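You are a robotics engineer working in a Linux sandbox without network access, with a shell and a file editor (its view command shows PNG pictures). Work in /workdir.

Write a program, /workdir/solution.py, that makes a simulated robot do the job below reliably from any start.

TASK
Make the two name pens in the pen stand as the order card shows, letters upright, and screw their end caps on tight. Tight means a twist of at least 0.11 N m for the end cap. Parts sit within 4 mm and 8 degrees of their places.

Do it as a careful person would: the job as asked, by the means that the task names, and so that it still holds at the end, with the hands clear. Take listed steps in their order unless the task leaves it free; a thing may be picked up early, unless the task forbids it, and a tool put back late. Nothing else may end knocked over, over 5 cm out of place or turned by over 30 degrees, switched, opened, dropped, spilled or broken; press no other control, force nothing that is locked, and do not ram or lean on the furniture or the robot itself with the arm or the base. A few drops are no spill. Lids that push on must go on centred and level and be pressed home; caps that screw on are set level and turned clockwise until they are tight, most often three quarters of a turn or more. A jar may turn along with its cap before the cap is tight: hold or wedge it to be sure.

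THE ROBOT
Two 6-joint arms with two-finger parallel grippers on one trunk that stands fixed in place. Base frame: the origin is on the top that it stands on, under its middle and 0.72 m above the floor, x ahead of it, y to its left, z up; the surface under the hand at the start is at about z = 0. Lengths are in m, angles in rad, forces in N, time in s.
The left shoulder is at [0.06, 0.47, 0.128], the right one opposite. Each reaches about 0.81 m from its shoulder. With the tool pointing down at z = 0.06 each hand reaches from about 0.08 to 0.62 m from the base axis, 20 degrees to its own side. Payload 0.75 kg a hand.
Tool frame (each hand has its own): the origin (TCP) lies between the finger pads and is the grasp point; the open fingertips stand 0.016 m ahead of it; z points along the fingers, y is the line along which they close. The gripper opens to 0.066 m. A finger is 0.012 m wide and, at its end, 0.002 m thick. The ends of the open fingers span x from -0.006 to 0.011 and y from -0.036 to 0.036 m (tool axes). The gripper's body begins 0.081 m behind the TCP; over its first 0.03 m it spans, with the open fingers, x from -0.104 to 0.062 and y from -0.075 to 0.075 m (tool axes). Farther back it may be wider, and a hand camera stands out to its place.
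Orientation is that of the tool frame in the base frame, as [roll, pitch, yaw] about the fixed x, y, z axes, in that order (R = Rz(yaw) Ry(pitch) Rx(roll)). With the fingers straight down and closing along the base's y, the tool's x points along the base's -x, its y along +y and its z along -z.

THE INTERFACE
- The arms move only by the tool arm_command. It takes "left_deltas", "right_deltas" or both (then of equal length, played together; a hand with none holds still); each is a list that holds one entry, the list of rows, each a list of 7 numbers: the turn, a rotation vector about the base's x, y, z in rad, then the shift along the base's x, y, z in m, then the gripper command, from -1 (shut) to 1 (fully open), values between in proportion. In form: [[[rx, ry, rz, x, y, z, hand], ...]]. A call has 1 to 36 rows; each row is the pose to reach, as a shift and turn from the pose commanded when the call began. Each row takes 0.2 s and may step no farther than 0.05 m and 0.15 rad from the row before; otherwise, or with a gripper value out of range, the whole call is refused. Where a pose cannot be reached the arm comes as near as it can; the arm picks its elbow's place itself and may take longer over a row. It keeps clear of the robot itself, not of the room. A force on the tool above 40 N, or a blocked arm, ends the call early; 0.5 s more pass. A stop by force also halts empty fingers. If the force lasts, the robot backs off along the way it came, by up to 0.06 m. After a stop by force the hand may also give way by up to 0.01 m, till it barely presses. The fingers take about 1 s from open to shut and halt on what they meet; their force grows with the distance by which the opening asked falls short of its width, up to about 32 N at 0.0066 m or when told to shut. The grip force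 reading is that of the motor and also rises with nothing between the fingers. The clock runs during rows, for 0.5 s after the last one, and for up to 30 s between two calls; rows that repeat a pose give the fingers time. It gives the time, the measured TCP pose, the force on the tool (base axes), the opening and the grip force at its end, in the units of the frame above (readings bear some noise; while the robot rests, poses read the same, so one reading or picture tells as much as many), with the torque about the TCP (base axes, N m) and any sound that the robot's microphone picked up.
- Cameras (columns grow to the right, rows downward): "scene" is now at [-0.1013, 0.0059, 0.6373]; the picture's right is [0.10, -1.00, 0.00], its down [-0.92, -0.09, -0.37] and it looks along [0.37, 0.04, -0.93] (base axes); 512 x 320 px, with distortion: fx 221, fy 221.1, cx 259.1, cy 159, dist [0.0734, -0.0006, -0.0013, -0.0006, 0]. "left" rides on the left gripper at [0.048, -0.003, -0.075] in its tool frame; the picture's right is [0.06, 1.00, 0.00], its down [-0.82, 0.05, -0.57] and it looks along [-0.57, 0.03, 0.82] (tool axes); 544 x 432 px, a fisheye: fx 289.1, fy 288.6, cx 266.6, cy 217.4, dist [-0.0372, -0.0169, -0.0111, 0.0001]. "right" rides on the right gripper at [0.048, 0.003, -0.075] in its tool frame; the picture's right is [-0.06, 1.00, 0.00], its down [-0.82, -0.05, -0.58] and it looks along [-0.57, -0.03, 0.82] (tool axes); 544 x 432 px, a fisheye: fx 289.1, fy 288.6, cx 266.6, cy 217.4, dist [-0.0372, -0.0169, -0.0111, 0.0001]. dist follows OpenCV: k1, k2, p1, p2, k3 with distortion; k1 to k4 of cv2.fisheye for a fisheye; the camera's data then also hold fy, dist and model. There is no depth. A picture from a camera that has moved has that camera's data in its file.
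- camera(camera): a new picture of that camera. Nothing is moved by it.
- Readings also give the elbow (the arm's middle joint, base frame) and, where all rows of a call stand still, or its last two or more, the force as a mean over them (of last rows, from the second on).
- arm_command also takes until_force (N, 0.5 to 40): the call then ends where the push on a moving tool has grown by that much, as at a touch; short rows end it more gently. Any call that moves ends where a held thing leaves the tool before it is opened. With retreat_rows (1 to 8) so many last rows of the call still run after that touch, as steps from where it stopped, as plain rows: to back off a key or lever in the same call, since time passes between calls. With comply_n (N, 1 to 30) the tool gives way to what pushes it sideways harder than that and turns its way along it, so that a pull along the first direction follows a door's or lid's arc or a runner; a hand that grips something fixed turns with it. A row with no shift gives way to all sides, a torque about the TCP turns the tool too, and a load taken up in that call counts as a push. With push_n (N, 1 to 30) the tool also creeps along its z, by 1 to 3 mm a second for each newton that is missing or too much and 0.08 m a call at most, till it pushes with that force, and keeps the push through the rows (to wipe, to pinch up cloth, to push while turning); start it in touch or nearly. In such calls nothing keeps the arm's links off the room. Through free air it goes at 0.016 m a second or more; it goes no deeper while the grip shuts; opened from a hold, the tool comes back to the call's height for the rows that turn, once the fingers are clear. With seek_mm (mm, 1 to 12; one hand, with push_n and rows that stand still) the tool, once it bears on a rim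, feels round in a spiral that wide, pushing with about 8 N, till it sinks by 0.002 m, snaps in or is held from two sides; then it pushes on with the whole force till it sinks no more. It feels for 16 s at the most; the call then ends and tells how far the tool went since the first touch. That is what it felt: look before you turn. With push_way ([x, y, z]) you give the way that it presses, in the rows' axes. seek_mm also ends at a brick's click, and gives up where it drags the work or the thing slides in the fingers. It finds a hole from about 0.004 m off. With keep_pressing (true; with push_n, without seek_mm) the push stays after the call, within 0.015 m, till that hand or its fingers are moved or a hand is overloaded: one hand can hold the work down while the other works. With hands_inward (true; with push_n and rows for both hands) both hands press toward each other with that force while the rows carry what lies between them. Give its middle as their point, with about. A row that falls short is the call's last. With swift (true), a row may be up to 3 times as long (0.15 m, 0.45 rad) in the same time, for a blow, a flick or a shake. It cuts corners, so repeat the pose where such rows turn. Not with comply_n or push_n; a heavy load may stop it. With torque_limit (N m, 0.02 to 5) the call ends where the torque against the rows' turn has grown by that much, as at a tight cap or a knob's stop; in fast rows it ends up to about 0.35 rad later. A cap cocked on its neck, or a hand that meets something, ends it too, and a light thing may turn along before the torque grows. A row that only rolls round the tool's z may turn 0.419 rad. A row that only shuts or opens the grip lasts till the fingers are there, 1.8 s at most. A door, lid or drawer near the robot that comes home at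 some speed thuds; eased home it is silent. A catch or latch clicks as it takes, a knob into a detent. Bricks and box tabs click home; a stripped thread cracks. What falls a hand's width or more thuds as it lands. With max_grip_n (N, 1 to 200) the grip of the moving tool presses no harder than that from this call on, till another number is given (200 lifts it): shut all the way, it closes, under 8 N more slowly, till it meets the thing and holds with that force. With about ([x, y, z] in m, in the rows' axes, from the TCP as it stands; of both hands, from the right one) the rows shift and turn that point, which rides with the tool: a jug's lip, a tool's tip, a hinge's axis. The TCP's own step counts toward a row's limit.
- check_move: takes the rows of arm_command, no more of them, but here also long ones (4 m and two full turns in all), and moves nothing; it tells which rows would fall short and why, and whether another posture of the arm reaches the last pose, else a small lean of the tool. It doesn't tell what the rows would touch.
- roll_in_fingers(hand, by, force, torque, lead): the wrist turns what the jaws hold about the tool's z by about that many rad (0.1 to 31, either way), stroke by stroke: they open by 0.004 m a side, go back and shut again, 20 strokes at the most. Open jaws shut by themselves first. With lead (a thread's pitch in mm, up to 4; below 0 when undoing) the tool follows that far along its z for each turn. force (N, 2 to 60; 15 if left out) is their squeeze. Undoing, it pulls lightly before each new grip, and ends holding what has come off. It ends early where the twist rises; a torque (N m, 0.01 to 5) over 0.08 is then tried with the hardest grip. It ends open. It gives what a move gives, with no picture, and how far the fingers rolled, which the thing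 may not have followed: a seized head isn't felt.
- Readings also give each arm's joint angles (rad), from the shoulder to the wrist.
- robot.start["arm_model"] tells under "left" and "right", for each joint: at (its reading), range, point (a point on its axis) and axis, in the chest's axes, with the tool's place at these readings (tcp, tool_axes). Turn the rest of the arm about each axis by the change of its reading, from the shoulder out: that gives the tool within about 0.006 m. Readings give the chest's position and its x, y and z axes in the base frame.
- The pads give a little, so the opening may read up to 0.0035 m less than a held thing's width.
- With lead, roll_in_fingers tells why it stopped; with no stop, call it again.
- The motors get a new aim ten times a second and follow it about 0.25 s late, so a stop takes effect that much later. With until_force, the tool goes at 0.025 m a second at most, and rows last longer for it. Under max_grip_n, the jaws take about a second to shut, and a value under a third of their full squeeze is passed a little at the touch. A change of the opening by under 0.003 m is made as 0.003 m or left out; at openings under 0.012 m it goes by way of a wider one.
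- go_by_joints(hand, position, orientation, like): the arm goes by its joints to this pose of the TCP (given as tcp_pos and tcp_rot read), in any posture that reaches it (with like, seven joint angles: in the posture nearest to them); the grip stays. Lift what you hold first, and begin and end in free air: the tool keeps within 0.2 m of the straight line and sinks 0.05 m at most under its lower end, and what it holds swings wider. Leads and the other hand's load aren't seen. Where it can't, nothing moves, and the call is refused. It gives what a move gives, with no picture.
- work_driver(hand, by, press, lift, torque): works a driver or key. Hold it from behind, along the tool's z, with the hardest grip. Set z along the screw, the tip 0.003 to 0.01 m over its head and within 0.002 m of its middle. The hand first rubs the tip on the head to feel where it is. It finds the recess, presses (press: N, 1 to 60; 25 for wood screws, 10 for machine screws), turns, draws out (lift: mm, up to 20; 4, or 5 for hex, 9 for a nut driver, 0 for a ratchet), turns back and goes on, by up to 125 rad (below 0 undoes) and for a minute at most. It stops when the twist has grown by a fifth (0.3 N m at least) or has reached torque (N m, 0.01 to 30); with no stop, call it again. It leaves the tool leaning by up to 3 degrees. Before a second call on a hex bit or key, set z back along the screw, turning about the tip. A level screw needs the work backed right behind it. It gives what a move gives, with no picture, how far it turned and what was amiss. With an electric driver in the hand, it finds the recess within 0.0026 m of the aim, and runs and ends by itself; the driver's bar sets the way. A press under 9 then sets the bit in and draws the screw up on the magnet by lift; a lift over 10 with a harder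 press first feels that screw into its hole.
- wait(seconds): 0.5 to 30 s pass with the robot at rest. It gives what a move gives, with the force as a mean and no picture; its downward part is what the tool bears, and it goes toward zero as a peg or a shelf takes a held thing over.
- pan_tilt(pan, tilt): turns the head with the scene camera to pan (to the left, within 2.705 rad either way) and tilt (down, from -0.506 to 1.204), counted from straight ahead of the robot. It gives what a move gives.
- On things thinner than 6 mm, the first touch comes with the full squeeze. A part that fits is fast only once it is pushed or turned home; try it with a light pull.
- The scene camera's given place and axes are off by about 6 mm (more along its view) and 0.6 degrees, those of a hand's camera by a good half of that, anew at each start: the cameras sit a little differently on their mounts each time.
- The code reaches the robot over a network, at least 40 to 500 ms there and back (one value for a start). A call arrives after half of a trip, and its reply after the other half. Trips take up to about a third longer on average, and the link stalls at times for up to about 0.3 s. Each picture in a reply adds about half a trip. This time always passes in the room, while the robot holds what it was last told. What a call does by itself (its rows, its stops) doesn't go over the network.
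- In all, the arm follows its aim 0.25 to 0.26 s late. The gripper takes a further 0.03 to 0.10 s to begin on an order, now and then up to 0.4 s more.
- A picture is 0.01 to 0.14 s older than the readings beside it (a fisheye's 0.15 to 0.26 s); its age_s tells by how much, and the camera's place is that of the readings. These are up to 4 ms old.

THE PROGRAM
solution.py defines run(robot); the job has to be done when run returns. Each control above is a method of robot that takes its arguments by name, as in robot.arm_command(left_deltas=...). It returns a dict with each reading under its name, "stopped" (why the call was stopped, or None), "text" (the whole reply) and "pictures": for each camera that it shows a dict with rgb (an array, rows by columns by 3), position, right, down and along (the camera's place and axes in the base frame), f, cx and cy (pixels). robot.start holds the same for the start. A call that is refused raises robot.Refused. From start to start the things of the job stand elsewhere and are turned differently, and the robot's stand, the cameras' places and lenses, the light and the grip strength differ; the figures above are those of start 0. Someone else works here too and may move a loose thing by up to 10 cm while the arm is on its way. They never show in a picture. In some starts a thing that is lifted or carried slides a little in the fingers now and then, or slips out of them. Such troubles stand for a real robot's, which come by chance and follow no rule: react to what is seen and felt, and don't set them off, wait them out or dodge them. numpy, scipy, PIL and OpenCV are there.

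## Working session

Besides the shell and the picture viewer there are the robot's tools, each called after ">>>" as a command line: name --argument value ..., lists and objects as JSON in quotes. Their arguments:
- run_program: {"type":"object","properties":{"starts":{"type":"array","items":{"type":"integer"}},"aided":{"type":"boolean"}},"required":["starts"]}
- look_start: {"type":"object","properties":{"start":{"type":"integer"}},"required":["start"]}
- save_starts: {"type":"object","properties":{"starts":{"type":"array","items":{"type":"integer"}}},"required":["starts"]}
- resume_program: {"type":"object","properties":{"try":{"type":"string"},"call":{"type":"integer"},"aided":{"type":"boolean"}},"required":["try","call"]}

Start 0 reads:
t: 0.0
left_tcp_pos: [0.3379, 0.0998, 0.2262]
left_tcp_rot: [3.127, -0.009, 3.135]
left_contact_force: [0.1, 0.3, 0.4]
left_torque: [0.01, -0.02, -0.02]
left_grip_width: 0.0661
left_grip_force: 0.1
left_joint angles: [0.927, 0.391, 0.0, 1.035, 0.0, 1.731, 0.92]
left_elbow: [0.162, 0.335, 0.383]
right_tcp_pos: [0.3196, -0.2696, 0.2817]
right_tcp_rot: [-3.131, -0.01, -3.14]
right_contact_force: [-0.5, 1.1, 0.0]
right_torque: [0.02, 0.02, 0.01]
right_grip_width: 0.0661
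right_grip_force: 0.0
right_joint angles: [0.658, -0.08, 0.0, 1.485, -0.002, 1.752, 0.654]
right_elbow: [0.0879, -0.4489, 0.4319]
chest position: [-0.0, 0.0, 0.1282]
chest axes: [[1.0, -0.0002, 0.0], [0.0002, 1.0, 0.0], [0.0, 0.0, 1.0]]
head pan, tilt: [0.099, 1.189]
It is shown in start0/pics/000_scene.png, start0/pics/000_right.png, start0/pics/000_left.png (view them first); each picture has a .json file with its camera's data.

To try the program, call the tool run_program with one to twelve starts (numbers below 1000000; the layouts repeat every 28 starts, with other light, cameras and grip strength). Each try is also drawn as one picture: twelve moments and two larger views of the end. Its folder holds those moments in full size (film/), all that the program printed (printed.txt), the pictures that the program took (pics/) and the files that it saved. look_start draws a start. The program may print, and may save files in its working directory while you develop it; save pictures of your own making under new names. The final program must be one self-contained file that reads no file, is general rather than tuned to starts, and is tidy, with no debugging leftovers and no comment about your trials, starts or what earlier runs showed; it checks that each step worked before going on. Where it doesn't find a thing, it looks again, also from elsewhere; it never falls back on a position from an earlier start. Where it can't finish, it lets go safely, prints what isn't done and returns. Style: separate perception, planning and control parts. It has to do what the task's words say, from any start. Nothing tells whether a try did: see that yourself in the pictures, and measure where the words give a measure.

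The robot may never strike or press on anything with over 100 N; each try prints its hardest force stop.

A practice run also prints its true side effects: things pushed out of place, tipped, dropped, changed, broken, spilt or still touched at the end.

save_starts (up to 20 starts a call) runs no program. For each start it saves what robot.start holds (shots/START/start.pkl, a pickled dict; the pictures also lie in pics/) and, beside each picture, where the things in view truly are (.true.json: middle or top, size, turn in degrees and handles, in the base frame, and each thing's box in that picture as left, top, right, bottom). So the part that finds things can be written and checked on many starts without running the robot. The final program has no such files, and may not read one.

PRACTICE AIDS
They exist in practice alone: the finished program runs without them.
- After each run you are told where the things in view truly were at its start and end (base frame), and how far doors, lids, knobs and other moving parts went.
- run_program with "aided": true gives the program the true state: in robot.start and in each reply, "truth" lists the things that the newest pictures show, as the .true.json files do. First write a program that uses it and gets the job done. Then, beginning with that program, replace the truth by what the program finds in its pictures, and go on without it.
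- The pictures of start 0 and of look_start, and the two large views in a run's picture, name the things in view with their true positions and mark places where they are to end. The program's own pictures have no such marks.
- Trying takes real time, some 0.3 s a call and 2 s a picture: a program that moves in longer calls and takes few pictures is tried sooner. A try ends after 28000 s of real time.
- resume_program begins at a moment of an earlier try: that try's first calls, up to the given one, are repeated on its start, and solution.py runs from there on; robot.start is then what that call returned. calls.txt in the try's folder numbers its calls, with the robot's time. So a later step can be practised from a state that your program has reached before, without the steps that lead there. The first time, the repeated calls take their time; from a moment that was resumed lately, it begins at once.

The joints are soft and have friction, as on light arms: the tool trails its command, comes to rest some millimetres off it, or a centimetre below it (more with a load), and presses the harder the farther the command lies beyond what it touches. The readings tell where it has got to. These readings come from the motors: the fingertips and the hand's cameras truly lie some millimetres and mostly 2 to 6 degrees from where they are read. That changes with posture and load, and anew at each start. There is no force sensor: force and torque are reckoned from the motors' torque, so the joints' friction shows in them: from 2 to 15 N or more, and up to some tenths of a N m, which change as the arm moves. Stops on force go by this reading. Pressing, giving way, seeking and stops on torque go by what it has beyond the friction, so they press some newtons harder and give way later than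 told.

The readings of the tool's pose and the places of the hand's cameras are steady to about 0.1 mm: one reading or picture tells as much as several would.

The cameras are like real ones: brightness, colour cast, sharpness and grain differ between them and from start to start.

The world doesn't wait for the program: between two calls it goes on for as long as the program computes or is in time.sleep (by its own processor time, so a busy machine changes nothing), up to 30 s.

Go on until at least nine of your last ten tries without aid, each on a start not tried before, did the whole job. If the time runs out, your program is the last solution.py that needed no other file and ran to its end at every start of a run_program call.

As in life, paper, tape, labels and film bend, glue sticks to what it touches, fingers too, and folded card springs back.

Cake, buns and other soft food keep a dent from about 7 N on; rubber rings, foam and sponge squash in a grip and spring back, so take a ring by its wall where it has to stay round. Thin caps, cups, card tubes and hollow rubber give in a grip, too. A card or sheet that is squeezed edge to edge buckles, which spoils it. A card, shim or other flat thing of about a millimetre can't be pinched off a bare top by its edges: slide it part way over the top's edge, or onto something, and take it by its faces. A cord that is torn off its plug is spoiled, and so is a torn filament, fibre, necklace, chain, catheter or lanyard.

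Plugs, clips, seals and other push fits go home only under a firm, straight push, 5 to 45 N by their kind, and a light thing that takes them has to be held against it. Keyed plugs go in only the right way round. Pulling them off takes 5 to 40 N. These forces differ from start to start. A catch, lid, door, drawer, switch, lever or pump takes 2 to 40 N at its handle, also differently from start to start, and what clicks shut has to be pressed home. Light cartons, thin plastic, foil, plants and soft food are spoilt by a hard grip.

```bash
cd /workdir; ls -laR . | head -50; cat start0/pics/*.json; nproc; free -g; python3 -c "import cv2, numpy, scipy; print(cv2.__version__, numpy.__version__, scipy.__version__)"; pip list 2>/dev/null
```

```text
.:
total 16
drwxr-xr-x  4 agent agent 4096 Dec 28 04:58 .
drwxr-xr-x 22 root  root  4096 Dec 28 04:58 ..
drwxr-xr-x  2 agent agent 4096 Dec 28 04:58 pics
drwxr-xr-x  3 agent agent 4096 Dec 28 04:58 start0

./pics:
total 8
drwxr-xr-x 2 agent agent 4096 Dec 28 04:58 .
drwxr-xr-x 4 agent agent 4096 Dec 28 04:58 ..

./start0:
total 12
drwxr-xr-x 3 agent agent 4096 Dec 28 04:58 .
drwxr-xr-x 4 agent agent 4096 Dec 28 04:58 ..
drwxr-xr-x 2 agent agent 4096 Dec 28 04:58 pics

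./start0/pics:
total 808
drwxr-xr-x 2 agent agent   4096 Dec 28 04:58 .
drwxr-xr-x 3 agent agent   4096 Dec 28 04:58 ..
-rw-r--r-- 1 agent agent    272 Jan  1  1970 000_left.json
-rw-r--r-- 1 agent agent 282147 Jan  1  1970 000_left.png
-rw-r--r-- 1 agent agent    279 Jan  1  1970 000_right.json
-rw-r--r-- 1 agent agent 266915 Jan  1  1970 000_right.png
-rw-r--r-- 1 agent agent    277 Jan  1  1970 000_scene.json
-rw-r--r-- 1 agent agent 253941 Jan  1  1970 000_scene.png
{"position": [0.2904, 0.0954, 0.3], "right": [-0.0525, 0.9986, 0.013], "down": [0.8225, 0.0358, 0.5675], "along": [0.5663, 0.0404, -0.8233], "f": 289.1, "cx": 266.6, "cy": 217.4, "fy": 288.6, "dist": [-0.0372, -0.0169, -0.0111, 0.0001], "model": "fisheye", "age_s": 0.247}{"position": [0.2734, -0.2662, 0.3569], "right": [0.0589, 0.9982, -0.0113], "down": [0.8228, -0.0421, 0.5668], "along": [0.5653, -0.0428, -0.8238], "f": 289.1, "cx": 266.6, "cy": 217.4, "fy": 288.6, "dist": [-0.0372, -0.0169, -0.0111, 0.0001], "model": "fisheye", "age_s": 0.221}{"position": [-0.1013, 0.0059, 0.6373], "right": [0.0986, -0.9951, 0.0], "down": [-0.9233, -0.0915, -0.373], "along": [0.3712, 0.0368, -0.9278], "f": 221.0, "cx": 259.1, "cy": 159.0, "fy": 221.1, "dist": [0.0734, -0.0006, -0.0013, -0.0006, 0], "model": "radial", "age_s": 0.04}2
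               total        used        free      shared  buff/cache   available
Mem:               3           0           3           0           0           3
Swap:              0           0           0
4.12.0 2.3.5 1.16.1
```

View /workdir/start0/pics/000_scene.png

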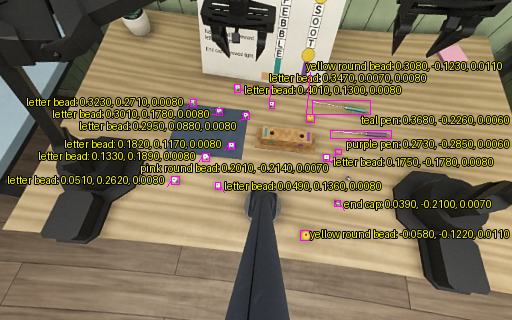

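View /workdir/start0/pics/000_right.png

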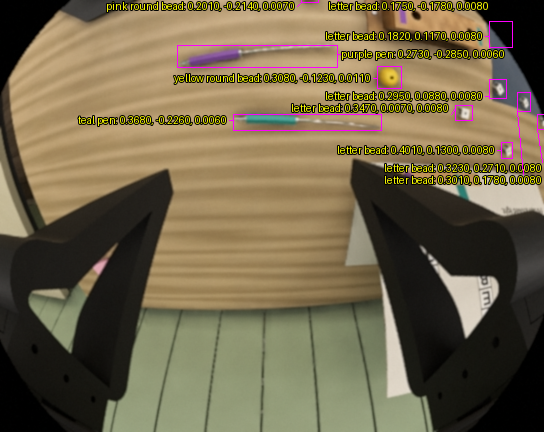

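View /workdir/start0/pics/000_left.png

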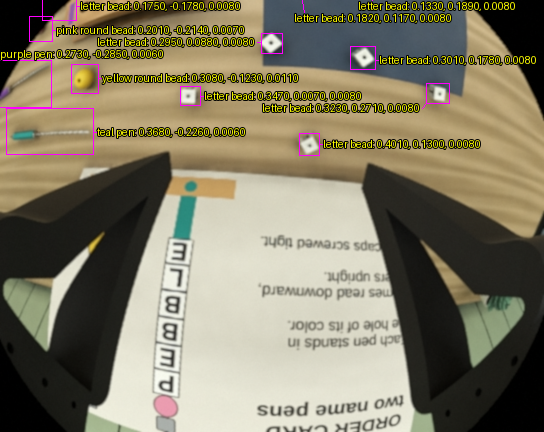

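>>> save_starts --starts '[0,1,2,3,4,5,6,7,8,9,10,11,12,13]'

```text
shots/0: start.pkl, pics/000_scene.true.json, pics/000_right.true.json, pics/000_left.true.json
shots/1: start.pkl, pics/000_scene.true.json, pics/000_right.true.json, pics/000_left.true.json
shots/2: start.pkl, pics/000_scene.true.json, pics/000_right.true.json, pics/000_left.true.json
shots/3: start.pkl, pics/000_scene.true.json, pics/000_right.true.json, pics/000_left.true.json
shots/4: start.pkl, pics/000_scene.true.json, pics/000_right.true.json, pics/000_left.true.json
shots/5: start.pkl, pics/000_scene.true.json, pics/000_right.true.json, pics/000_left.true.json
shots/6: start.pkl, pics/000_scene.true.json, pics/000_right.true.json, pics/000_left.true.json
shots/7: start.pkl, pics/000_scene.true.json, pics/000_right.true.json, pics/000_left.true.json
shots/8: start.pkl, pics/000_scene.true.json, pics/000_right.true.json, pics/000_left.true.json
shots/9: start.pkl, pics/000_scene.true.json, pics/000_right.true.json, pics/000_left.true.json
shots/10: start.pkl, pics/000_scene.true.json, pics/000_right.true.json, pics/000_left.true.json
shots/11: start.pkl, pics/000_scene.true.json, pics/000_right.true.json, pics/000_left.true.json
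shots/12: start.pkl, pics/000_scene.true.json, pics/000_right.true.json, pics/000_left.true.json
shots/13: start.pkl, pics/000_scene.true.json, pics/000_right.true.json, pics/000_left.true.json
```

>>> look_start --start 1

```text
t: 0.0
left_tcp_pos: [0.3168, 0.1552, 0.2271]
left_tcp_rot: [3.131, -0.01, 3.136]
left_contact_force: [-0.6, -0.3, -0.1]
left_torque: [0.05, 0.01, -0.02]
left_grip_width: 0.0659
left_grip_force: 0.1
left_joint angles: [0.887, 0.169, 0.0, 1.356, 0.002, 1.63, 0.881]
left_elbow: [0.1291, 0.3848, 0.4141]
right_tcp_pos: [0.3385, -0.0983, 0.2258]
right_tcp_rot: [-3.128, -0.011, -3.138]
right_contact_force: [0.5, -0.3, 0.0]
right_torque: [-0.01, 0.0, -0.01]
right_grip_width: 0.0659
right_grip_force: 0.1
right_joint angles: [0.927, 0.4, 0.0, 1.025, 0.002, 1.737, 0.922]
right_elbow: [0.1631, -0.333, 0.3809]
chest position: [-0.0001, -0.0001, 0.128]
chest axes: [[1.0, -0.0002, 0.0], [0.0002, 1.0, 0.0], [0.0, 0.0, 1.0]]
head pan, tilt: [0.04, 1.087]
pictures: runs/002_start1/pics/000_scene.png, runs/002_start1/pics/000_right.png, runs/002_start1/pics/000_left.png
```

```bash
cd /workdir; ls shots/0 shots/0/pics; cat shots/0/pics/000_scene.true.json; echo; python3 -c "
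import pickle
d=pickle.load(open('shots/0/start.pkl','rb'))
for k,v in d.items():
    if k=='pictures':
        for c,p in v.items(): print(c,{a:(b if a!='rgb' else b.shape) for a,b in p.items()})
    else: print(k,v)
"
```

```text
shots/0:
pics
start.pkl

shots/0/pics:
000_left.json
000_left.png
000_left.true.json
000_right.json
000_right.png
000_right.true.json
000_scene.json
000_scene.png
000_scene.true.json
{"time_s": 0.0, "things": [{"name": "teal pen", "centre": [0.368, -0.226, 0.006], "size": [0.013, 0.011, 0.19], "yaw": 173.0, "tilt": 90, "foot_top_z": [-0.003, 0.014], "box": [312, 100, 370, 114]}, {"name": "letter bead", "centre": [0.049, 0.136, 0.008], "size": [0.015, 0.015, 0.015], "yaw": 105.0, "tilt": 0, "foot_top_z": [0.0, 0.015], "box": [215, 182, 220, 189]}, {"name": "letter bead", "centre": [0.133, 0.189, 0.008], "size": [0.015, 0.015, 0.015], "yaw": -135.0, "tilt": 0, "foot_top_z": [0.0, 0.015], "box": [202, 153, 209, 161]}, {"name": "letter bead", "centre": [0.295, 0.088, 0.008], "size": [0.015, 0.015, 0.015], "yaw": -47.0, "tilt": 0, "foot_top_z": [0.0, 0.015], "box": [243, 112, 249, 119]}, {"name": "letter bead", "centre": [0.175, -0.178, 0.008], "size": [0.015, 0.015, 0.015], "yaw": -177.0, "tilt": 0, "foot_top_z": [0.0, 0.015], "box": [323, 154, 329, 161]}, {"name": "letter bead", "centre": [0.401, 0.13, 0.008], "size": [0.015, 0.015, 0.015], "yaw": -148.0, "tilt": 0, "foot_top_z": [0.0, 0.015], "box": [234, 84, 240, 92]}, {"name": "letter bead", "centre": [0.347, 0.007, 0.008], "size": [0.015, 0.015, 0.015], "yaw": 174.0, "tilt": 0, "foot_top_z": [0.0, 0.015], "box": [269, 101, 274, 108]}, {"name": "pink round bead", "centre": [0.201, -0.214, 0.007], "size": [0.018, 0.018, 0.014], "yaw": 149.0, "tilt": 0, "foot_top_z": [0.0, 0.014], "box": [335,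 149, 341, 154]}, {"name": "purple pen", "centre": [0.273, -0.285, 0.006], "size": [0.013, 0.011, 0.19], "yaw": -179.0, "tilt": 90, "foot_top_z": [-0.003, 0.014], "box": [330, 130, 391, 138]}, {"name": "yellow round bead", "centre": [0.308, -0.123, 0.011], "size": [0.026, 0.026, 0.022], "yaw": -80.0, "tilt": 0, "foot_top_z": [0.0, 0.022], "box": [306, 114, 314, 122]}, {"name": "letter bead", "centre": [0.323, 0.271, 0.008], "size": [0.015, 0.015, 0.015], "yaw": -86.0, "tilt": 0, "foot_top_z": [0.0, 0.015], "box": [190, 99, 196, 106]}, {"name": "letter bead", "centre": [0.051, 0.262, 0.008], "size": [0.015, 0.015, 0.015], "yaw": -26.0, "tilt": 0, "foot_top_z": [0.0, 0.015], "box": [171, 176, 179, 184]}, {"name": "letter bead", "centre": [0.301, 0.178, 0.008], "size": [0.015, 0.015, 0.015], "yaw": -137.0, "tilt": 0, "foot_top_z": [0.0, 0.015], "box": [216, 108, 222, 115]}, {"name": "letter bead", "centre": [0.182, 0.117, 0.008], "size": [0.015, 0.015, 0.015], "yaw": 99.0, "tilt": 0, "foot_top_z": [0.0, 0.015], "box": [228, 142, 234, 149]}, {"name": "yellow round bead", "centre": [-0.058, -0.122, 0.011], "size": [0.026, 0.026, 0.022], "yaw": 151.0, "tilt": 0, "foot_top_z": [0.0, 0.022], "box": [300, 230, 310, 240]}, {"name": "end cap", "centre": [0.039, -0.21, 0.007], "size": [0.014, 0.014, 0.014], "yaw": -137.0, "tilt": 0, "foot_top_z": [0.0, 0.014], "box": [334, 200, 340, 206]}]}
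stopped None
text t: 0.0
left_tcp_pos: [0.3379, 0.0998, 0.2262]
left_tcp_rot: [3.127, -0.009, 3.135]
left_contact_force: [0.1, 0.3, 0.4]
left_torque: [0.01, -0.02, -0.02]
left_grip_width: 0.0661
left_grip_force: 0.1
left_joint angles: [0.927, 0.391, 0.0, 1.035, 0.0, 1.731, 0.92]
left_elbow: [0.162, 0.335, 0.383]
right_tcp_pos: [0.3196, -0.2696, 0.2817]
right_tcp_rot: [-3.131, -0.01, -3.14]
right_contact_force: [-0.5, 1.1, 0.0]
right_torque: [0.02, 0.02, 0.01]
right_grip_width: 0.0661
right_grip_force: 0.0
right_joint angles: [0.658, -0.08, 0.0, 1.485, -0.002, 1.752, 0.654]
right_elbow: [0.0879, -0.4489, 0.4319]
chest position: [-0.0, 0.0, 0.1282]
chest axes: [[1.0, -0.0002, 0.0], [0.0002, 1.0, 0.0], [0.0, 0.0, 1.0]]
head pan, tilt: [0.099, 1.189]
t 0.0
left_tcp_pos [0.3379, 0.0998, 0.2262]
left_tcp_rot [3.127, -0.009, 3.135]
left_contact_force [0.1, 0.3, 0.4]
left_torque [0.01, -0.02, -0.02]
left_grip_width 0.0661
left_grip_force 0.1
left_joint angles [0.927, 0.391, 0.0, 1.035, 0.0, 1.731, 0.92]
left_elbow [0.162, 0.335, 0.383]
right_tcp_pos [0.3196, -0.2696, 0.2817]
right_tcp_rot [-3.131, -0.01, -3.14]
right_contact_force [-0.5, 1.1, 0.0]
right_torque [0.02, 0.02, 0.01]
right_grip_width 0.0661
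right_grip_force 0.0
right_joint angles [0.658, -0.08, 0.0, 1.485, -0.002, 1.752, 0.654]
right_elbow [0.0879, -0.4489, 0.4319]
chest position [-0.0, 0.0, 0.1282]
chest axes [[1.0, -0.0002, 0.0], [0.0002, 1.0, 0.0], [0.0, 0.0, 1.0]]
head pan, tilt [0.099, 1.189]
scene {'position': array([-0.1013,  0.0059,  0.6373]), 'right': array([ 0.0986, -0.9951,  0.    ]), 'down': array([-0.9233, -0.0915, -0.373 ]), 'along': array([ 0.3712,  0.0368, -0.9278]), 'f': 221.0, 'cx': 259.1, 'cy': 159.0, 'fy': 221.1, 'dist': array([ 0.0734, -0.0006, -0.0013, -0.0006,  0.    ]), 'model': 'radial', 'age_s': 0.04, 'rgb': (320, 512, 3)}
right {'position': array([ 0.2734, -0.2662,  0.3569]), 'right': array([ 0.0589,  0.9982, -0.0113]), 'down': array([ 0.8228, -0.0421,  0.5668]), 'along': array([ 0.5653, -0.0428, -0.8238]), 'f': 289.1, 'cx': 266.6, 'cy': 217.4, 'fy': 288.6, 'dist': array([-0.0372, -0.0169, -0.0111,  0.0001]), 'model': 'fisheye', 'age_s': 0.221, 'rgb': (432, 544, 3)}
left {'position': array([0.2904, 0.0954, 0.3   ]), 'right': array([-0.0525,  0.9986,  0.013 ]), 'down': array([0.8225, 0.0358, 0.5675]), 'along': array([ 0.5663,  0.0404, -0.8233]), 'f': 289.1, 'cx': 266.6, 'cy': 217.4, 'fy': 288.6, 'dist': array([-0.0372, -0.0169, -0.0111,  0.0001]), 'model': 'fisheye', 'age_s': 0.247, 'rgb': (432, 544, 3)}
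arm_model {'left': {'at': [0.92712, 0.39078, 0.0, 1.03533, -0.00017, 1.73224, 0.92014], 'range': [[-3.05433, 3.05433], [-1.81514, 1.22173], [0.0, 0.0], [0.03491, 3.10669], [-3.05433, 3.05433], [-1.8326, 2.19911], [-3.05433, 3.05433]], 'point': [[0.06, 0.47, -0.048], [0.06, 0.47, 0.0], [0.06, 0.47, 0.0], [0.1616, 0.3345, 0.2547], [0.2804, 0.1762, 0.2836], [0.3398, 0.0971, 0.298], [0.3387, 0.0985, 0.1933]], 'axis': [[0.0, 0.0, -1.0], [0.7999, 0.6001, 0.0], [0.0, 0.0, 0.0], [0.7999, 0.6001, 0.0], [-0.5938, 0.7916, -0.1442], [0.7999, 0.6001, 0.0001], [0.0099, -0.0134, 0.9999]], 'slides': [False, False, False, False, False, False, False], 'tcp': [0.3379, 0.0997, 0.0983], 'tool_axes': [[-0.9999, 0.0061, 0.0092], [0.0062, 0.9999, 0.0134], [-0.0091, 0.0134, -0.9999]]}, 'right': {'at': [0.65834, -0.08098, 0.0, 1.48528, -0.00157, 1.75179, 0.6552], 'range': [[-3.05433, 3.05433], [-1.81514, 1.22173], [0.0, 0.0], [0.03491, 3.10669], [-3.05433, 3.05433], [-1.8326, 2.19911], [-3.05433, 3.05433]], 'point': [[0.06, -0.47, -0.048], [0.06, -0.47, 0.0], [0.06, -0.47, 0.0], [0.0878, -0.4485, 0.3039], [0.2438, -0.3278, 0.337], [0.3218, -0.2675, 0.3536], [0.3207, -0.2686, 0.2488]], 'axis': [[0.0, 0.0, 1.0], [-0.6118, 0.791, 0.0], [0.0, 0.0, 0.0], [-0.6118, 0.791, 0.0], [0.7801, 0.6034, 0.1656], [-0.6116, 0.7911, -0.0015], [-0.0106, -0.0101, -0.9999]], 'slides': [False, False, False, False, False, False, False], 'tcp': [0.3197, -0.2695, 0.1538], 'tool_axes': [[-1.0, -0.002, 0.0099], [-0.0021, 0.9999, -0.0101], [-0.0098, -0.0101, -0.9999]]}}
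```

View /workdir/runs/002_start1/pics/000_scene.png

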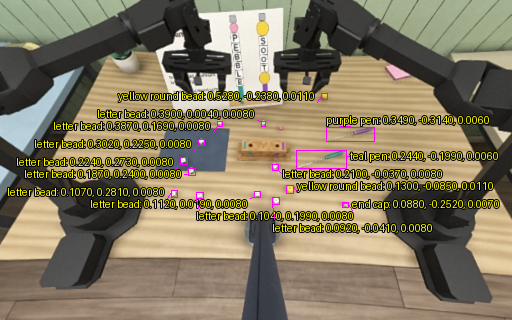

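```bash
cd /workdir; mkdir -p v; python3 -c "
import cv2,numpy as np
im=cv2.imread('shots/0/pics/000_scene.png'); cv2.imwrite('v/a.png',cv2.resize(im,None,fx=3,fy=3,interpolation=cv2.INTER_CUBIC))
ims=[cv2.imread(f'shots/{i}/pics/000_scene.png') for i in range(1,13)]
cv2.imwrite('v/b.png',np.vstack([np.hstack(ims[i*3:i*3+3]) for i in range(4)]))
ims=[cv2.imread(f'shots/{i}/pics/000_left.png')[::-1,::-1] for i in range(0,6)]
cv2.imwrite('v/c.png',np.vstack([np.hstack(ims[i*3:i*3+3]) for i in range(2)]))
"
```

```text
(no output)
```

View /workdir/v/a.png

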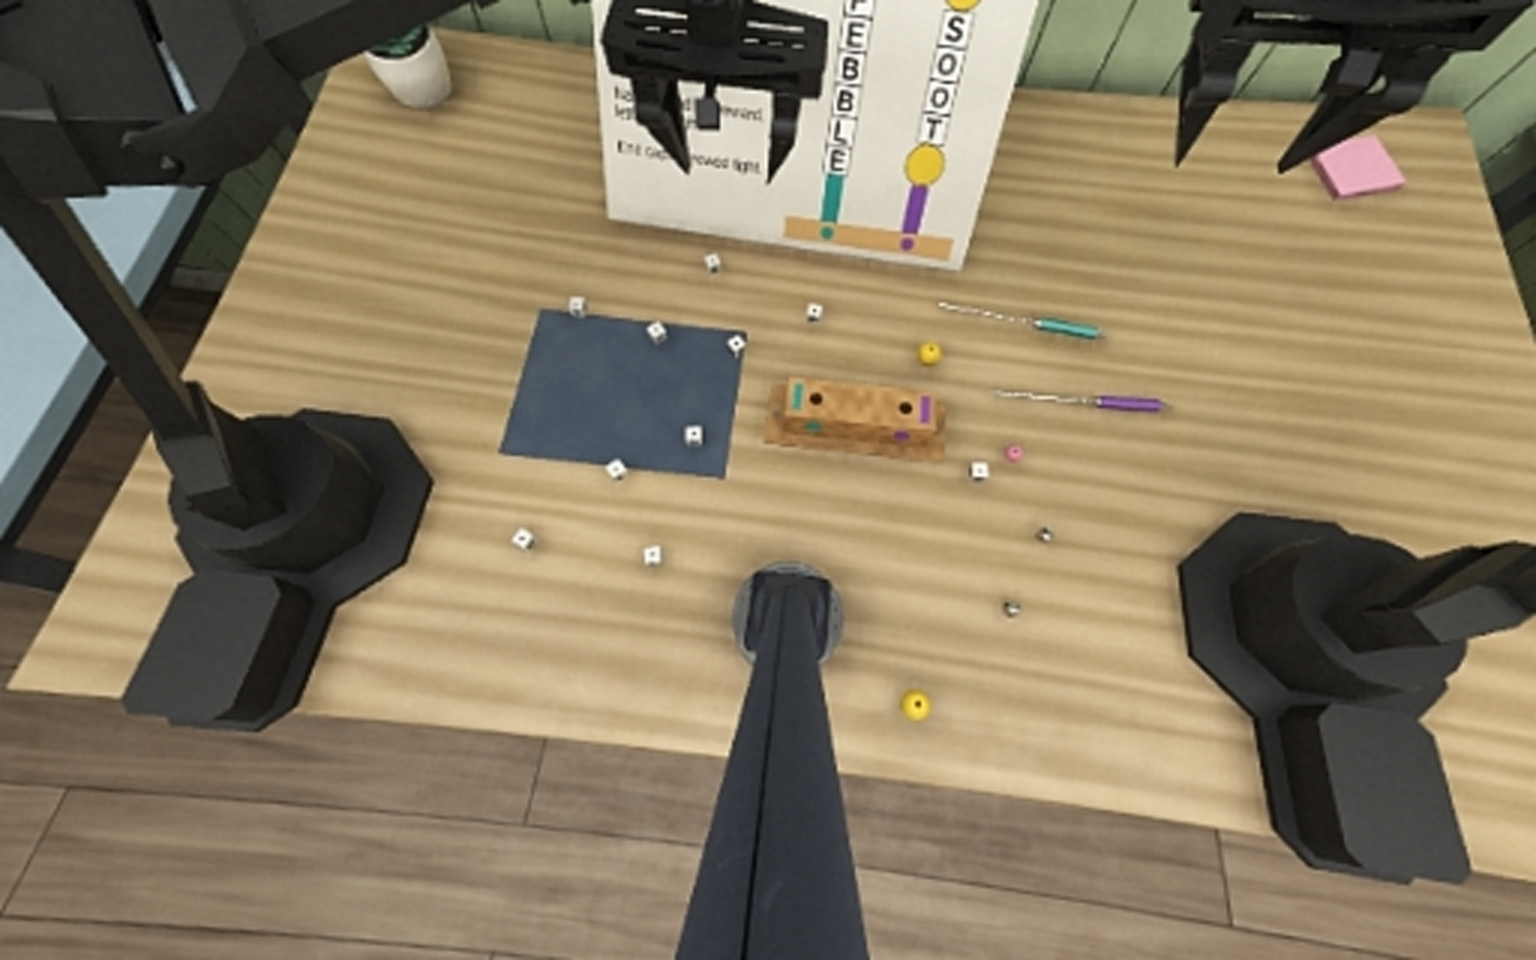

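View /workdir/v/b.png

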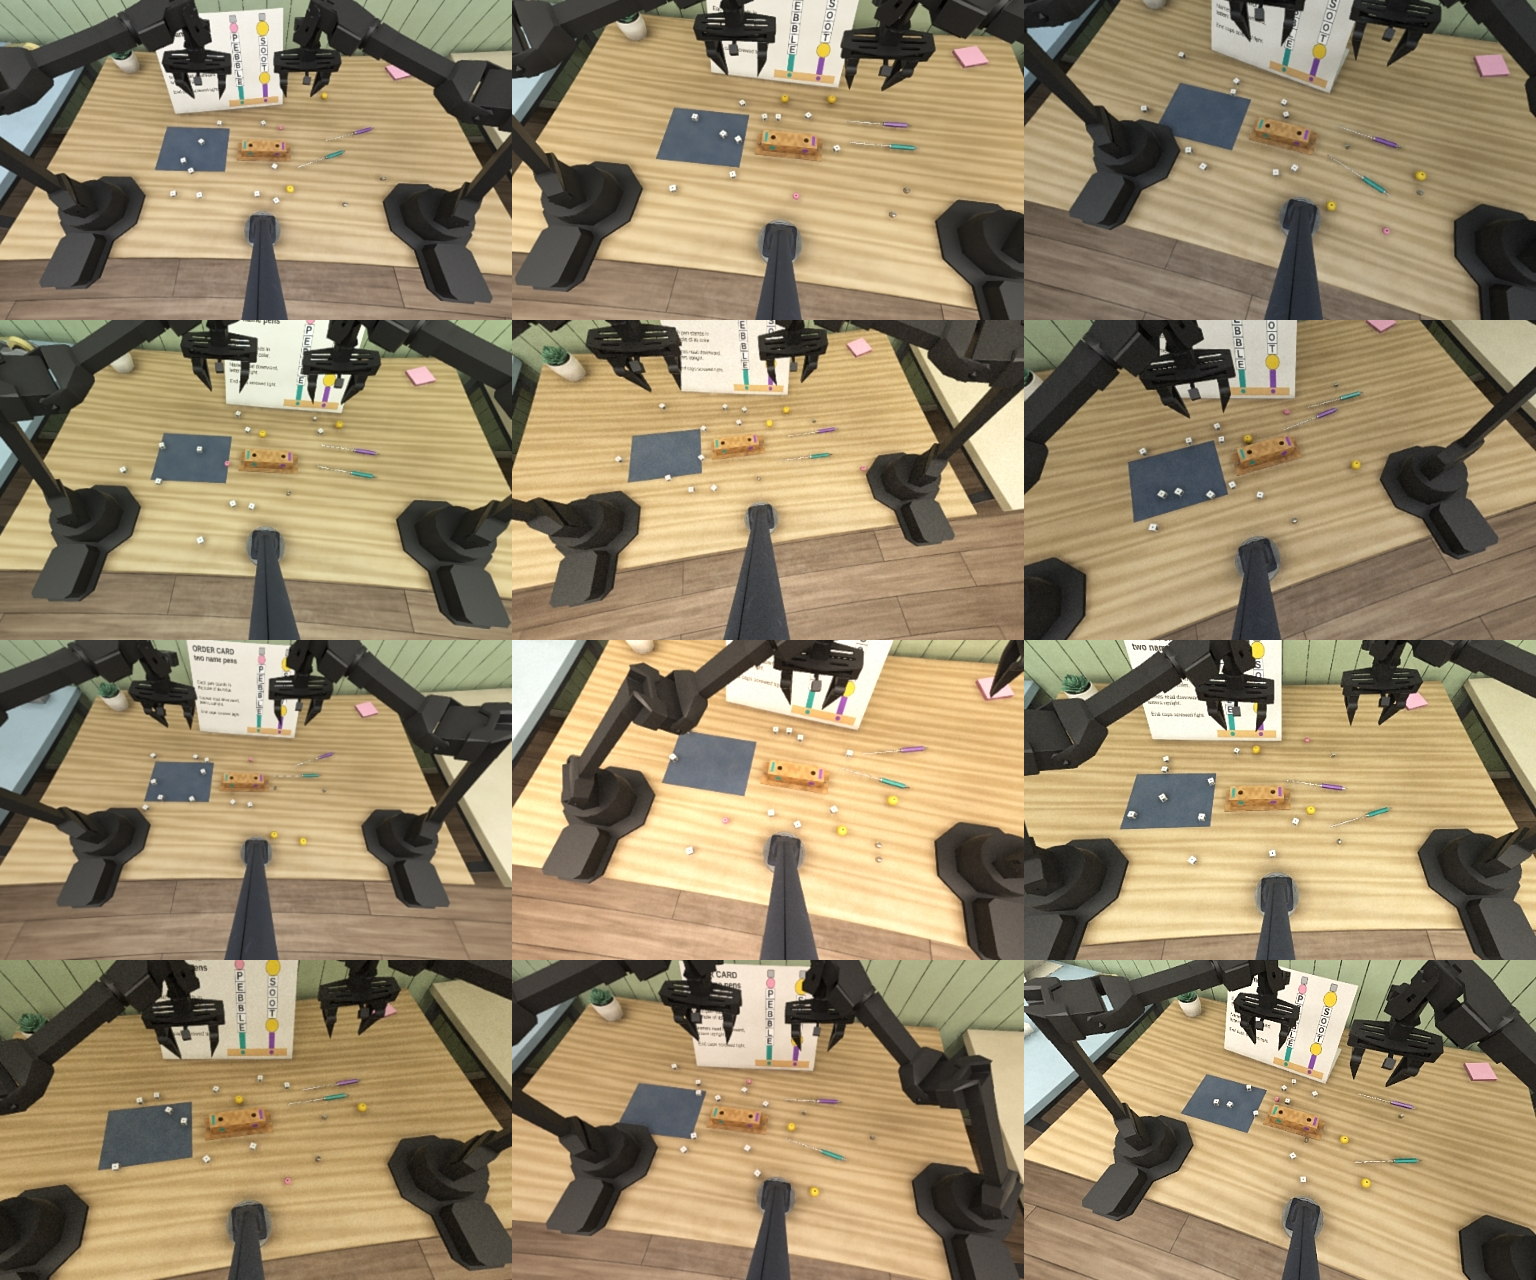

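View /workdir/v/c.png

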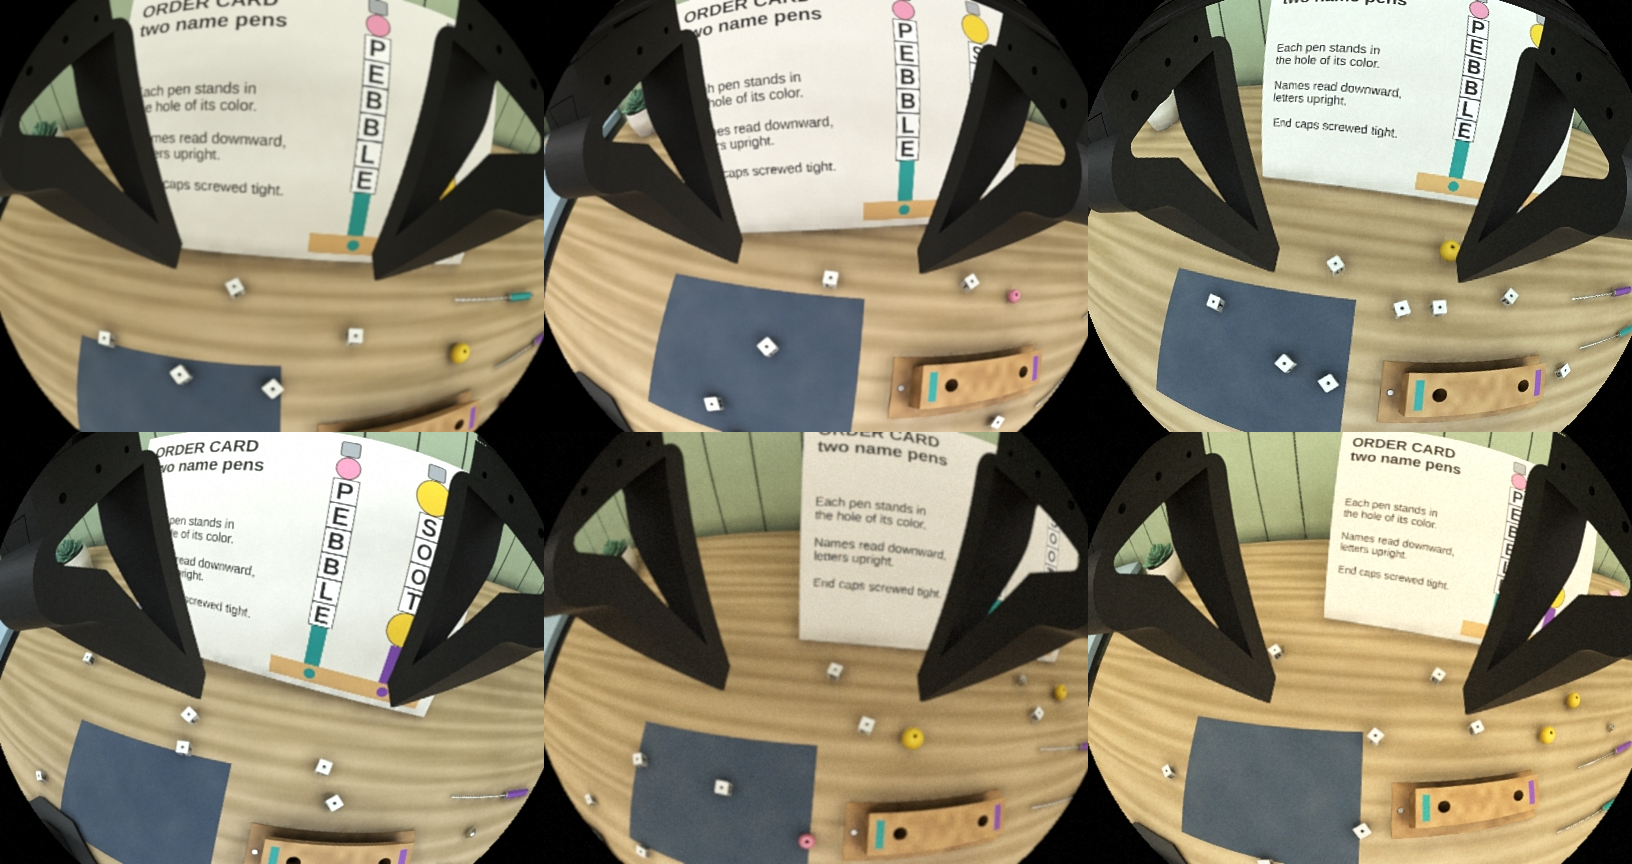

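>>> save_starts --starts '[14,15,16,17,18,19,20,21,22,23,24,25,26,27]'

```text
shots/14: start.pkl, pics/000_scene.true.json, pics/000_right.true.json, pics/000_left.true.json
shots/15: start.pkl, pics/000_scene.true.json, pics/000_right.true.json, pics/000_left.true.json
shots/16: start.pkl, pics/000_scene.true.json, pics/000_right.true.json, pics/000_left.true.json
shots/17: start.pkl, pics/000_scene.true.json, pics/000_right.true.json, pics/000_left.true.json
shots/18: start.pkl, pics/000_scene.true.json, pics/000_right.true.json, pics/000_left.true.json
shots/19: start.pkl, pics/000_scene.true.json, pics/000_right.true.json, pics/000_left.true.json
shots/20: start.pkl, pics/000_scene.true.json, pics/000_right.true.json, pics/000_left.true.json
shots/21: start.pkl, pics/000_scene.true.json, pics/000_right.true.json, pics/000_left.true.json
shots/22: start.pkl, pics/000_scene.true.json, pics/000_right.true.json, pics/000_left.true.json
shots/23: start.pkl, pics/000_scene.true.json, pics/000_right.true.json, pics/000_left.true.json
shots/24: start.pkl, pics/000_scene.true.json, pics/000_right.true.json, pics/000_left.true.json
shots/25: start.pkl, pics/000_scene.true.json, pics/000_right.true.json, pics/000_left.true.json
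shots/26: start.pkl, pics/000_scene.true.json, pics/000_right.true.json, pics/000_left.true.json
shots/27: start.pkl, pics/000_scene.true.json, pics/000_right.true.json, pics/000_left.true.json
```

```bash
cd /workdir; cat > dist.py <<'E'
import json,numpy as np,cv2,pickle
W=1100
img=np.full((W,W+200,3),255,np.uint8)
def P(x,y): return (int(650-y*1100),int(800-x*1100))
names={}
for s in range(28):
    seen={}
    for c in ['scene','left','right']:
        for t in json.load(open(f'shots/{s}/pics/000_{c}.true.json'))['things']:
            seen[(t['name'],tuple(t['centre']))]=t
    cnt={}
    for t in seen.values():
        cnt[t['name']]=cnt.get(t['name'],0)+1
        names.setdefault(t['name'],[]).append(t)
        col={'letter bead':(0,0,0),'teal pen':(160,160,0),'purple pen':(160,0,160),'pink round bead':(180,100,255),'yellow round bead':(0,200,230),'end cap':(0,0,255)}.get(t['name'],(0,255,0))
        x,y,z=t['centre']
        cv2.circle(img,P(x,y),4,col,-1)
        if 'pen' in t['name']:
            a=np.radians(t['yaw']+90); cv2.line(img,P(x-.095*np.cos(a),y-.095*np.sin(a)),P(x+.095*np.cos(a),y+.095*np.sin(a)),col,1)
    d=pickle.load(open(f'shots/{s}/start.pkl','rb'))
    sc=d['pictures']['scene']
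    print(s,list(cnt.values()),sorted(set(t['tilt'] for t in seen.values())),sc['position'],sc['f'],d['pictures']['left']['f'],d['left_tcp_pos'],d['right_tcp_pos'],d['arm_model']['left']['point'][1],d['chest position'][2])
for x in np.arange(-.1,.7,.1): cv2.line(img,P(x,-.6),P(x,.6),(200,200,200)); cv2.putText(img,'%.1f'%x,P(x,.58),0,.5,(0,0,0))
for y in np.arange(-.5,.6,.1): cv2.line(img,P(-.2,y),P(.7,y),(200,200,200)); cv2.putText(img,'%.1f'%y,P(-.2,y),0,.5,(0,0,0))
cv2.imwrite('v/a.png',img)
for n,l in names.items():
    c=np.array([t['centre'] for t in l]); print(n,len(l),c.min(0),c.max(0),set(tuple(t['size']) for t in l),set(t['tilt'] for t in l), set(k for t in l for k in t))
E
python3 dist.py
```

```text
0 [1, 10, 1, 1, 2, 1] [0, 90] [-0.1013  0.0059  0.6373] 221.0 289.1 [0.3379, 0.0998, 0.2262] [0.3196, -0.2696, 0.2817] [0.06, 0.47, 0.0] 0.1282
1 [1, 10, 1, 1, 2, 1] [0, 90] [-0.0933  0.0028  0.6437] 206.6 289.1 [0.3168, 0.1552, 0.2271] [0.3385, -0.0983, 0.2258] [0.06, 0.47, 0.0] 0.128
2 [1, 10, 1, 1, 2, 1] [0, 90] [-0.0952  0.0072  0.6424] 252.4 289.1 [0.3302, 0.1222, 0.2263] [0.316, -0.1553, 0.227] [0.06, 0.47, 0.0] 0.1281
3 [1, 10, 1, 1, 2, 1] [0, 90] [-0.1027  0.0155  0.6376] 245.8 289.1 [0.3131, 0.1629, 0.2545] [0.3477, -0.0627, 0.2259] [0.06, 0.47, 0.0] 0.1279
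4 [1, 10, 1, 1, 2, 1] [0, 90] [-0.0961  0.0037  0.6413] 225.5 289.1 [0.3345, 0.1112, 0.2492] [0.3272, -0.1317, 0.227] [0.06, 0.47, 0.0] 0.128
5 [1, 10, 1, 1, 2, 1] [0, 90] [-0.1026 -0.0087  0.6367] 200.2 289.1 [0.3035, 0.182, 0.2726] [0.3262, -0.1336, 0.2265] [0.06, 0.47, 0.0] 0.128
6 [1, 10, 1, 1, 2, 1] [0, 90] [-0.0997 -0.0202  0.641 ] 257.7 289.1 [0.2879, 0.0133, 0.2252] [0.4164, -0.3996, 0.2584] [0.06, 0.47, 0.0] 0.128
7 [1, 10, 1, 1, 2, 1] [0, 90] [-9.660e-02 -1.000e-04  6.409e-01] 186.2 289.1 [0.3438, 0.2373, 0.2276] [0.3369, -0.1065, 0.2559] [0.06, 0.47, 0.0] 0.1282
8 [1, 10, 1, 1, 2, 1] [0, 90] [-0.1027  0.0095  0.6367] 244.7 289.1 [0.289, -0.0004, 0.2255] [0.2749, -0.3155, 0.3139] [0.06, 0.47, 0.0] 0.1279
9 [1, 10, 1, 1, 2, 1] [0, 90] [-0.0915 -0.0017  0.6455] 252.4 289.1 [0.3446, 0.0749, 0.2261] [0.3555, -0.2178, 0.2274] [0.06, 0.47, 0.0] 0.128
10 [1, 10, 1, 1, 2, 1] [0, 90] [-0.0916 -0.0098  0.6459] 262.3 289.1 [0.3454, 0.0686, 0.2258] [0.3579, -0.274, 0.2279] [0.06, 0.47, 0.0] 0.128
11 [1, 10, 1, 1, 2, 1] [0, 90] [-0.0938  0.0083  0.6438] 225.7 289.1 [0.2985, 0.1893, 0.2753] [0.3511, -0.0425, 0.2256] [0.06, 0.47, 0.0] 0.1281
12 [1, 10, 1, 1, 2, 1] [0, 90] [-0.0927  0.0224  0.6478] 230.9 289.1 [0.3609, 0.21, 0.2274] [0.2813, -0.0646, 0.2778] [0.06, 0.47, 0.0] 0.128
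13 [1, 10, 1, 1, 2, 1] [0, 90] [-0.0899  0.0091  0.6476] 231.6 289.1 [0.3122, 0.1651, 0.2271] [0.3464, -0.0657, 0.2261] [0.06, 0.47, 0.0] 0.128
14 [1, 10, 1, 1, 2, 1] [0, 90] [-0.1007  0.0035  0.6377] 205.5 289.1 [0.2791, 0.0713, 0.2754] [0.281, -0.2152, 0.3037] [0.06, 0.47, 0.0] 0.128
15 [1, 10, 1, 1, 2, 1] [0, 90] [-0.0997  0.0047  0.6386] 252.2 289.1 [0.2726, 0.2265, 0.3243] [0.3502, -0.048, 0.2255] [0.06, 0.47, 0.0] 0.1279
16 [1, 10, 1, 1, 2, 1] [0, 90] [-0.0873 -0.0107  0.6506] 190.7 289.1 [0.3202, 0.1485, 0.2274] [0.3424, -0.083, 0.2261] [0.06, 0.47, 0.0] 0.128
17 [1, 10, 1, 1, 2, 1] [0, 90] [-0.093  -0.0029  0.6441] 195.0 289.1 [0.3034, 0.1816, 0.2903] [0.2802, -0.0673, 0.275] [0.06, 0.47, 0.0] 0.1281
18 [1, 10, 1, 1, 2, 1] [0, 90] [-0.0939 -0.0108  0.644 ] 198.4 289.1 [0.3408, 0.0907, 0.2259] [0.2998, -0.1864, 0.2535] [0.06, 0.47, 0.0] 0.1279
19 [1, 10, 1, 1, 2, 1] [0, 90] [-9.170e-02 -3.000e-04  6.453e-01] 245.3 289.1 [0.3433, 0.0818, 0.226] [0.2976, -0.1892, 0.2548] [0.06, 0.47, 0.0] 0.1281
20 [1, 10, 1, 1, 2, 1] [0, 90] [-0.0956 -0.0067  0.642 ] 209.0 289.1 [0.2882, 0.016, 0.2258] [0.3166, -0.2735, 0.3158] [0.06, 0.47, 0.0] 0.1283
21 [1, 10, 1, 1, 2, 1] [0, 90] [-0.0942  0.0205  0.6459] 201.7 289.1 [0.3223, 0.2667, 0.2748] [0.2868, -0.0321, 0.248] [0.06, 0.47, 0.0] 0.1279
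22 [1, 10, 1, 1, 2, 1] [0, 90] [-0.0925  0.015   0.6461] 235.3 289.1 [0.3228, 0.1415, 0.2273] [0.3205, -0.1491, 0.2762] [0.06, 0.47, 0.0] 0.1281
23 [1, 10, 1, 1, 2, 1] [0, 90] [-0.0941  0.0089  0.6436] 212.0 289.1 [0.3006, 0.186, 0.2912] [0.3431, -0.0827, 0.2258] [0.06, 0.47, 0.0] 0.128
24 [1, 10, 1, 1, 2, 1] [0, 90] [-0.0999  0.0167  0.64  ] 212.8 289.1 [0.3182, 0.1532, 0.2728] [0.3163, -0.1553, 0.2273] [0.06, 0.47, 0.0] 0.1279
25 [1, 10, 1, 1, 2, 1] [0, 90] [-9.080e-02 -4.000e-04  6.462e-01] 234.8 289.1 [0.3959, 0.4708, 0.2428] [0.3995, -0.4475, 0.2487] [0.06, 0.47, 0.0] 0.128
26 [1, 10, 1, 1, 2, 1] [0, 90] [-0.099  -0.012   0.6399] 230.8 289.1 [0.3352, 0.1095, 0.2269] [0.3642, -0.2027, 0.2274] [0.06, 0.47, 0.0] 0.128
27 [1, 10, 1, 1, 2, 1] [0, 90] [-0.0927  0.0015  0.6443] 200.7 289.1 [0.2834, 0.0532, 0.2623] [0.3485, -0.2292, 0.2275] [0.06, 0.47, 0.0] 0.1278
teal pen 28 [ 0.157 -0.385  0.006] [ 0.393 -0.103  0.006] {(0.013, 0.011, 0.19)} {90} {'yaw', 'tilt', 'size', 'name', 'foot_top_z', 'box', 'centre'}
letter bead 280 [-0.029 -0.217  0.008] [0.484 0.543 0.008] {(0.015, 0.015, 0.015)} {0} {'yaw', 'tilt', 'size', 'name', 'foot_top_z', 'box', 'centre'}
pink round bead 28 [ 0.031 -0.557  0.007] [0.494 0.231 0.007] {(0.018, 0.018, 0.014)} {0} {'yaw', 'tilt', 'size', 'name', 'foot_top_z', 'box', 'centre'}
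purple pen 28 [ 0.21  -0.39   0.006] [ 0.446 -0.085  0.006] {(0.013, 0.011, 0.19)} {90} {'yaw', 'tilt', 'size', 'name', 'foot_top_z', 'box', 'centre'}
yellow round bead 56 [-0.058 -0.388  0.011] [0.528 0.153 0.011] {(0.026, 0.026, 0.022)} {0} {'yaw', 'tilt', 'size', 'name', 'foot_top_z', 'box', 'centre'}
end cap 28 [ 0.03  -0.359  0.007] [0.25  0.14  0.007] {(0.014, 0.014, 0.014)} {0} {'yaw', 'tilt', 'size', 'name', 'foot_top_z', 'box', 'centre'}
```

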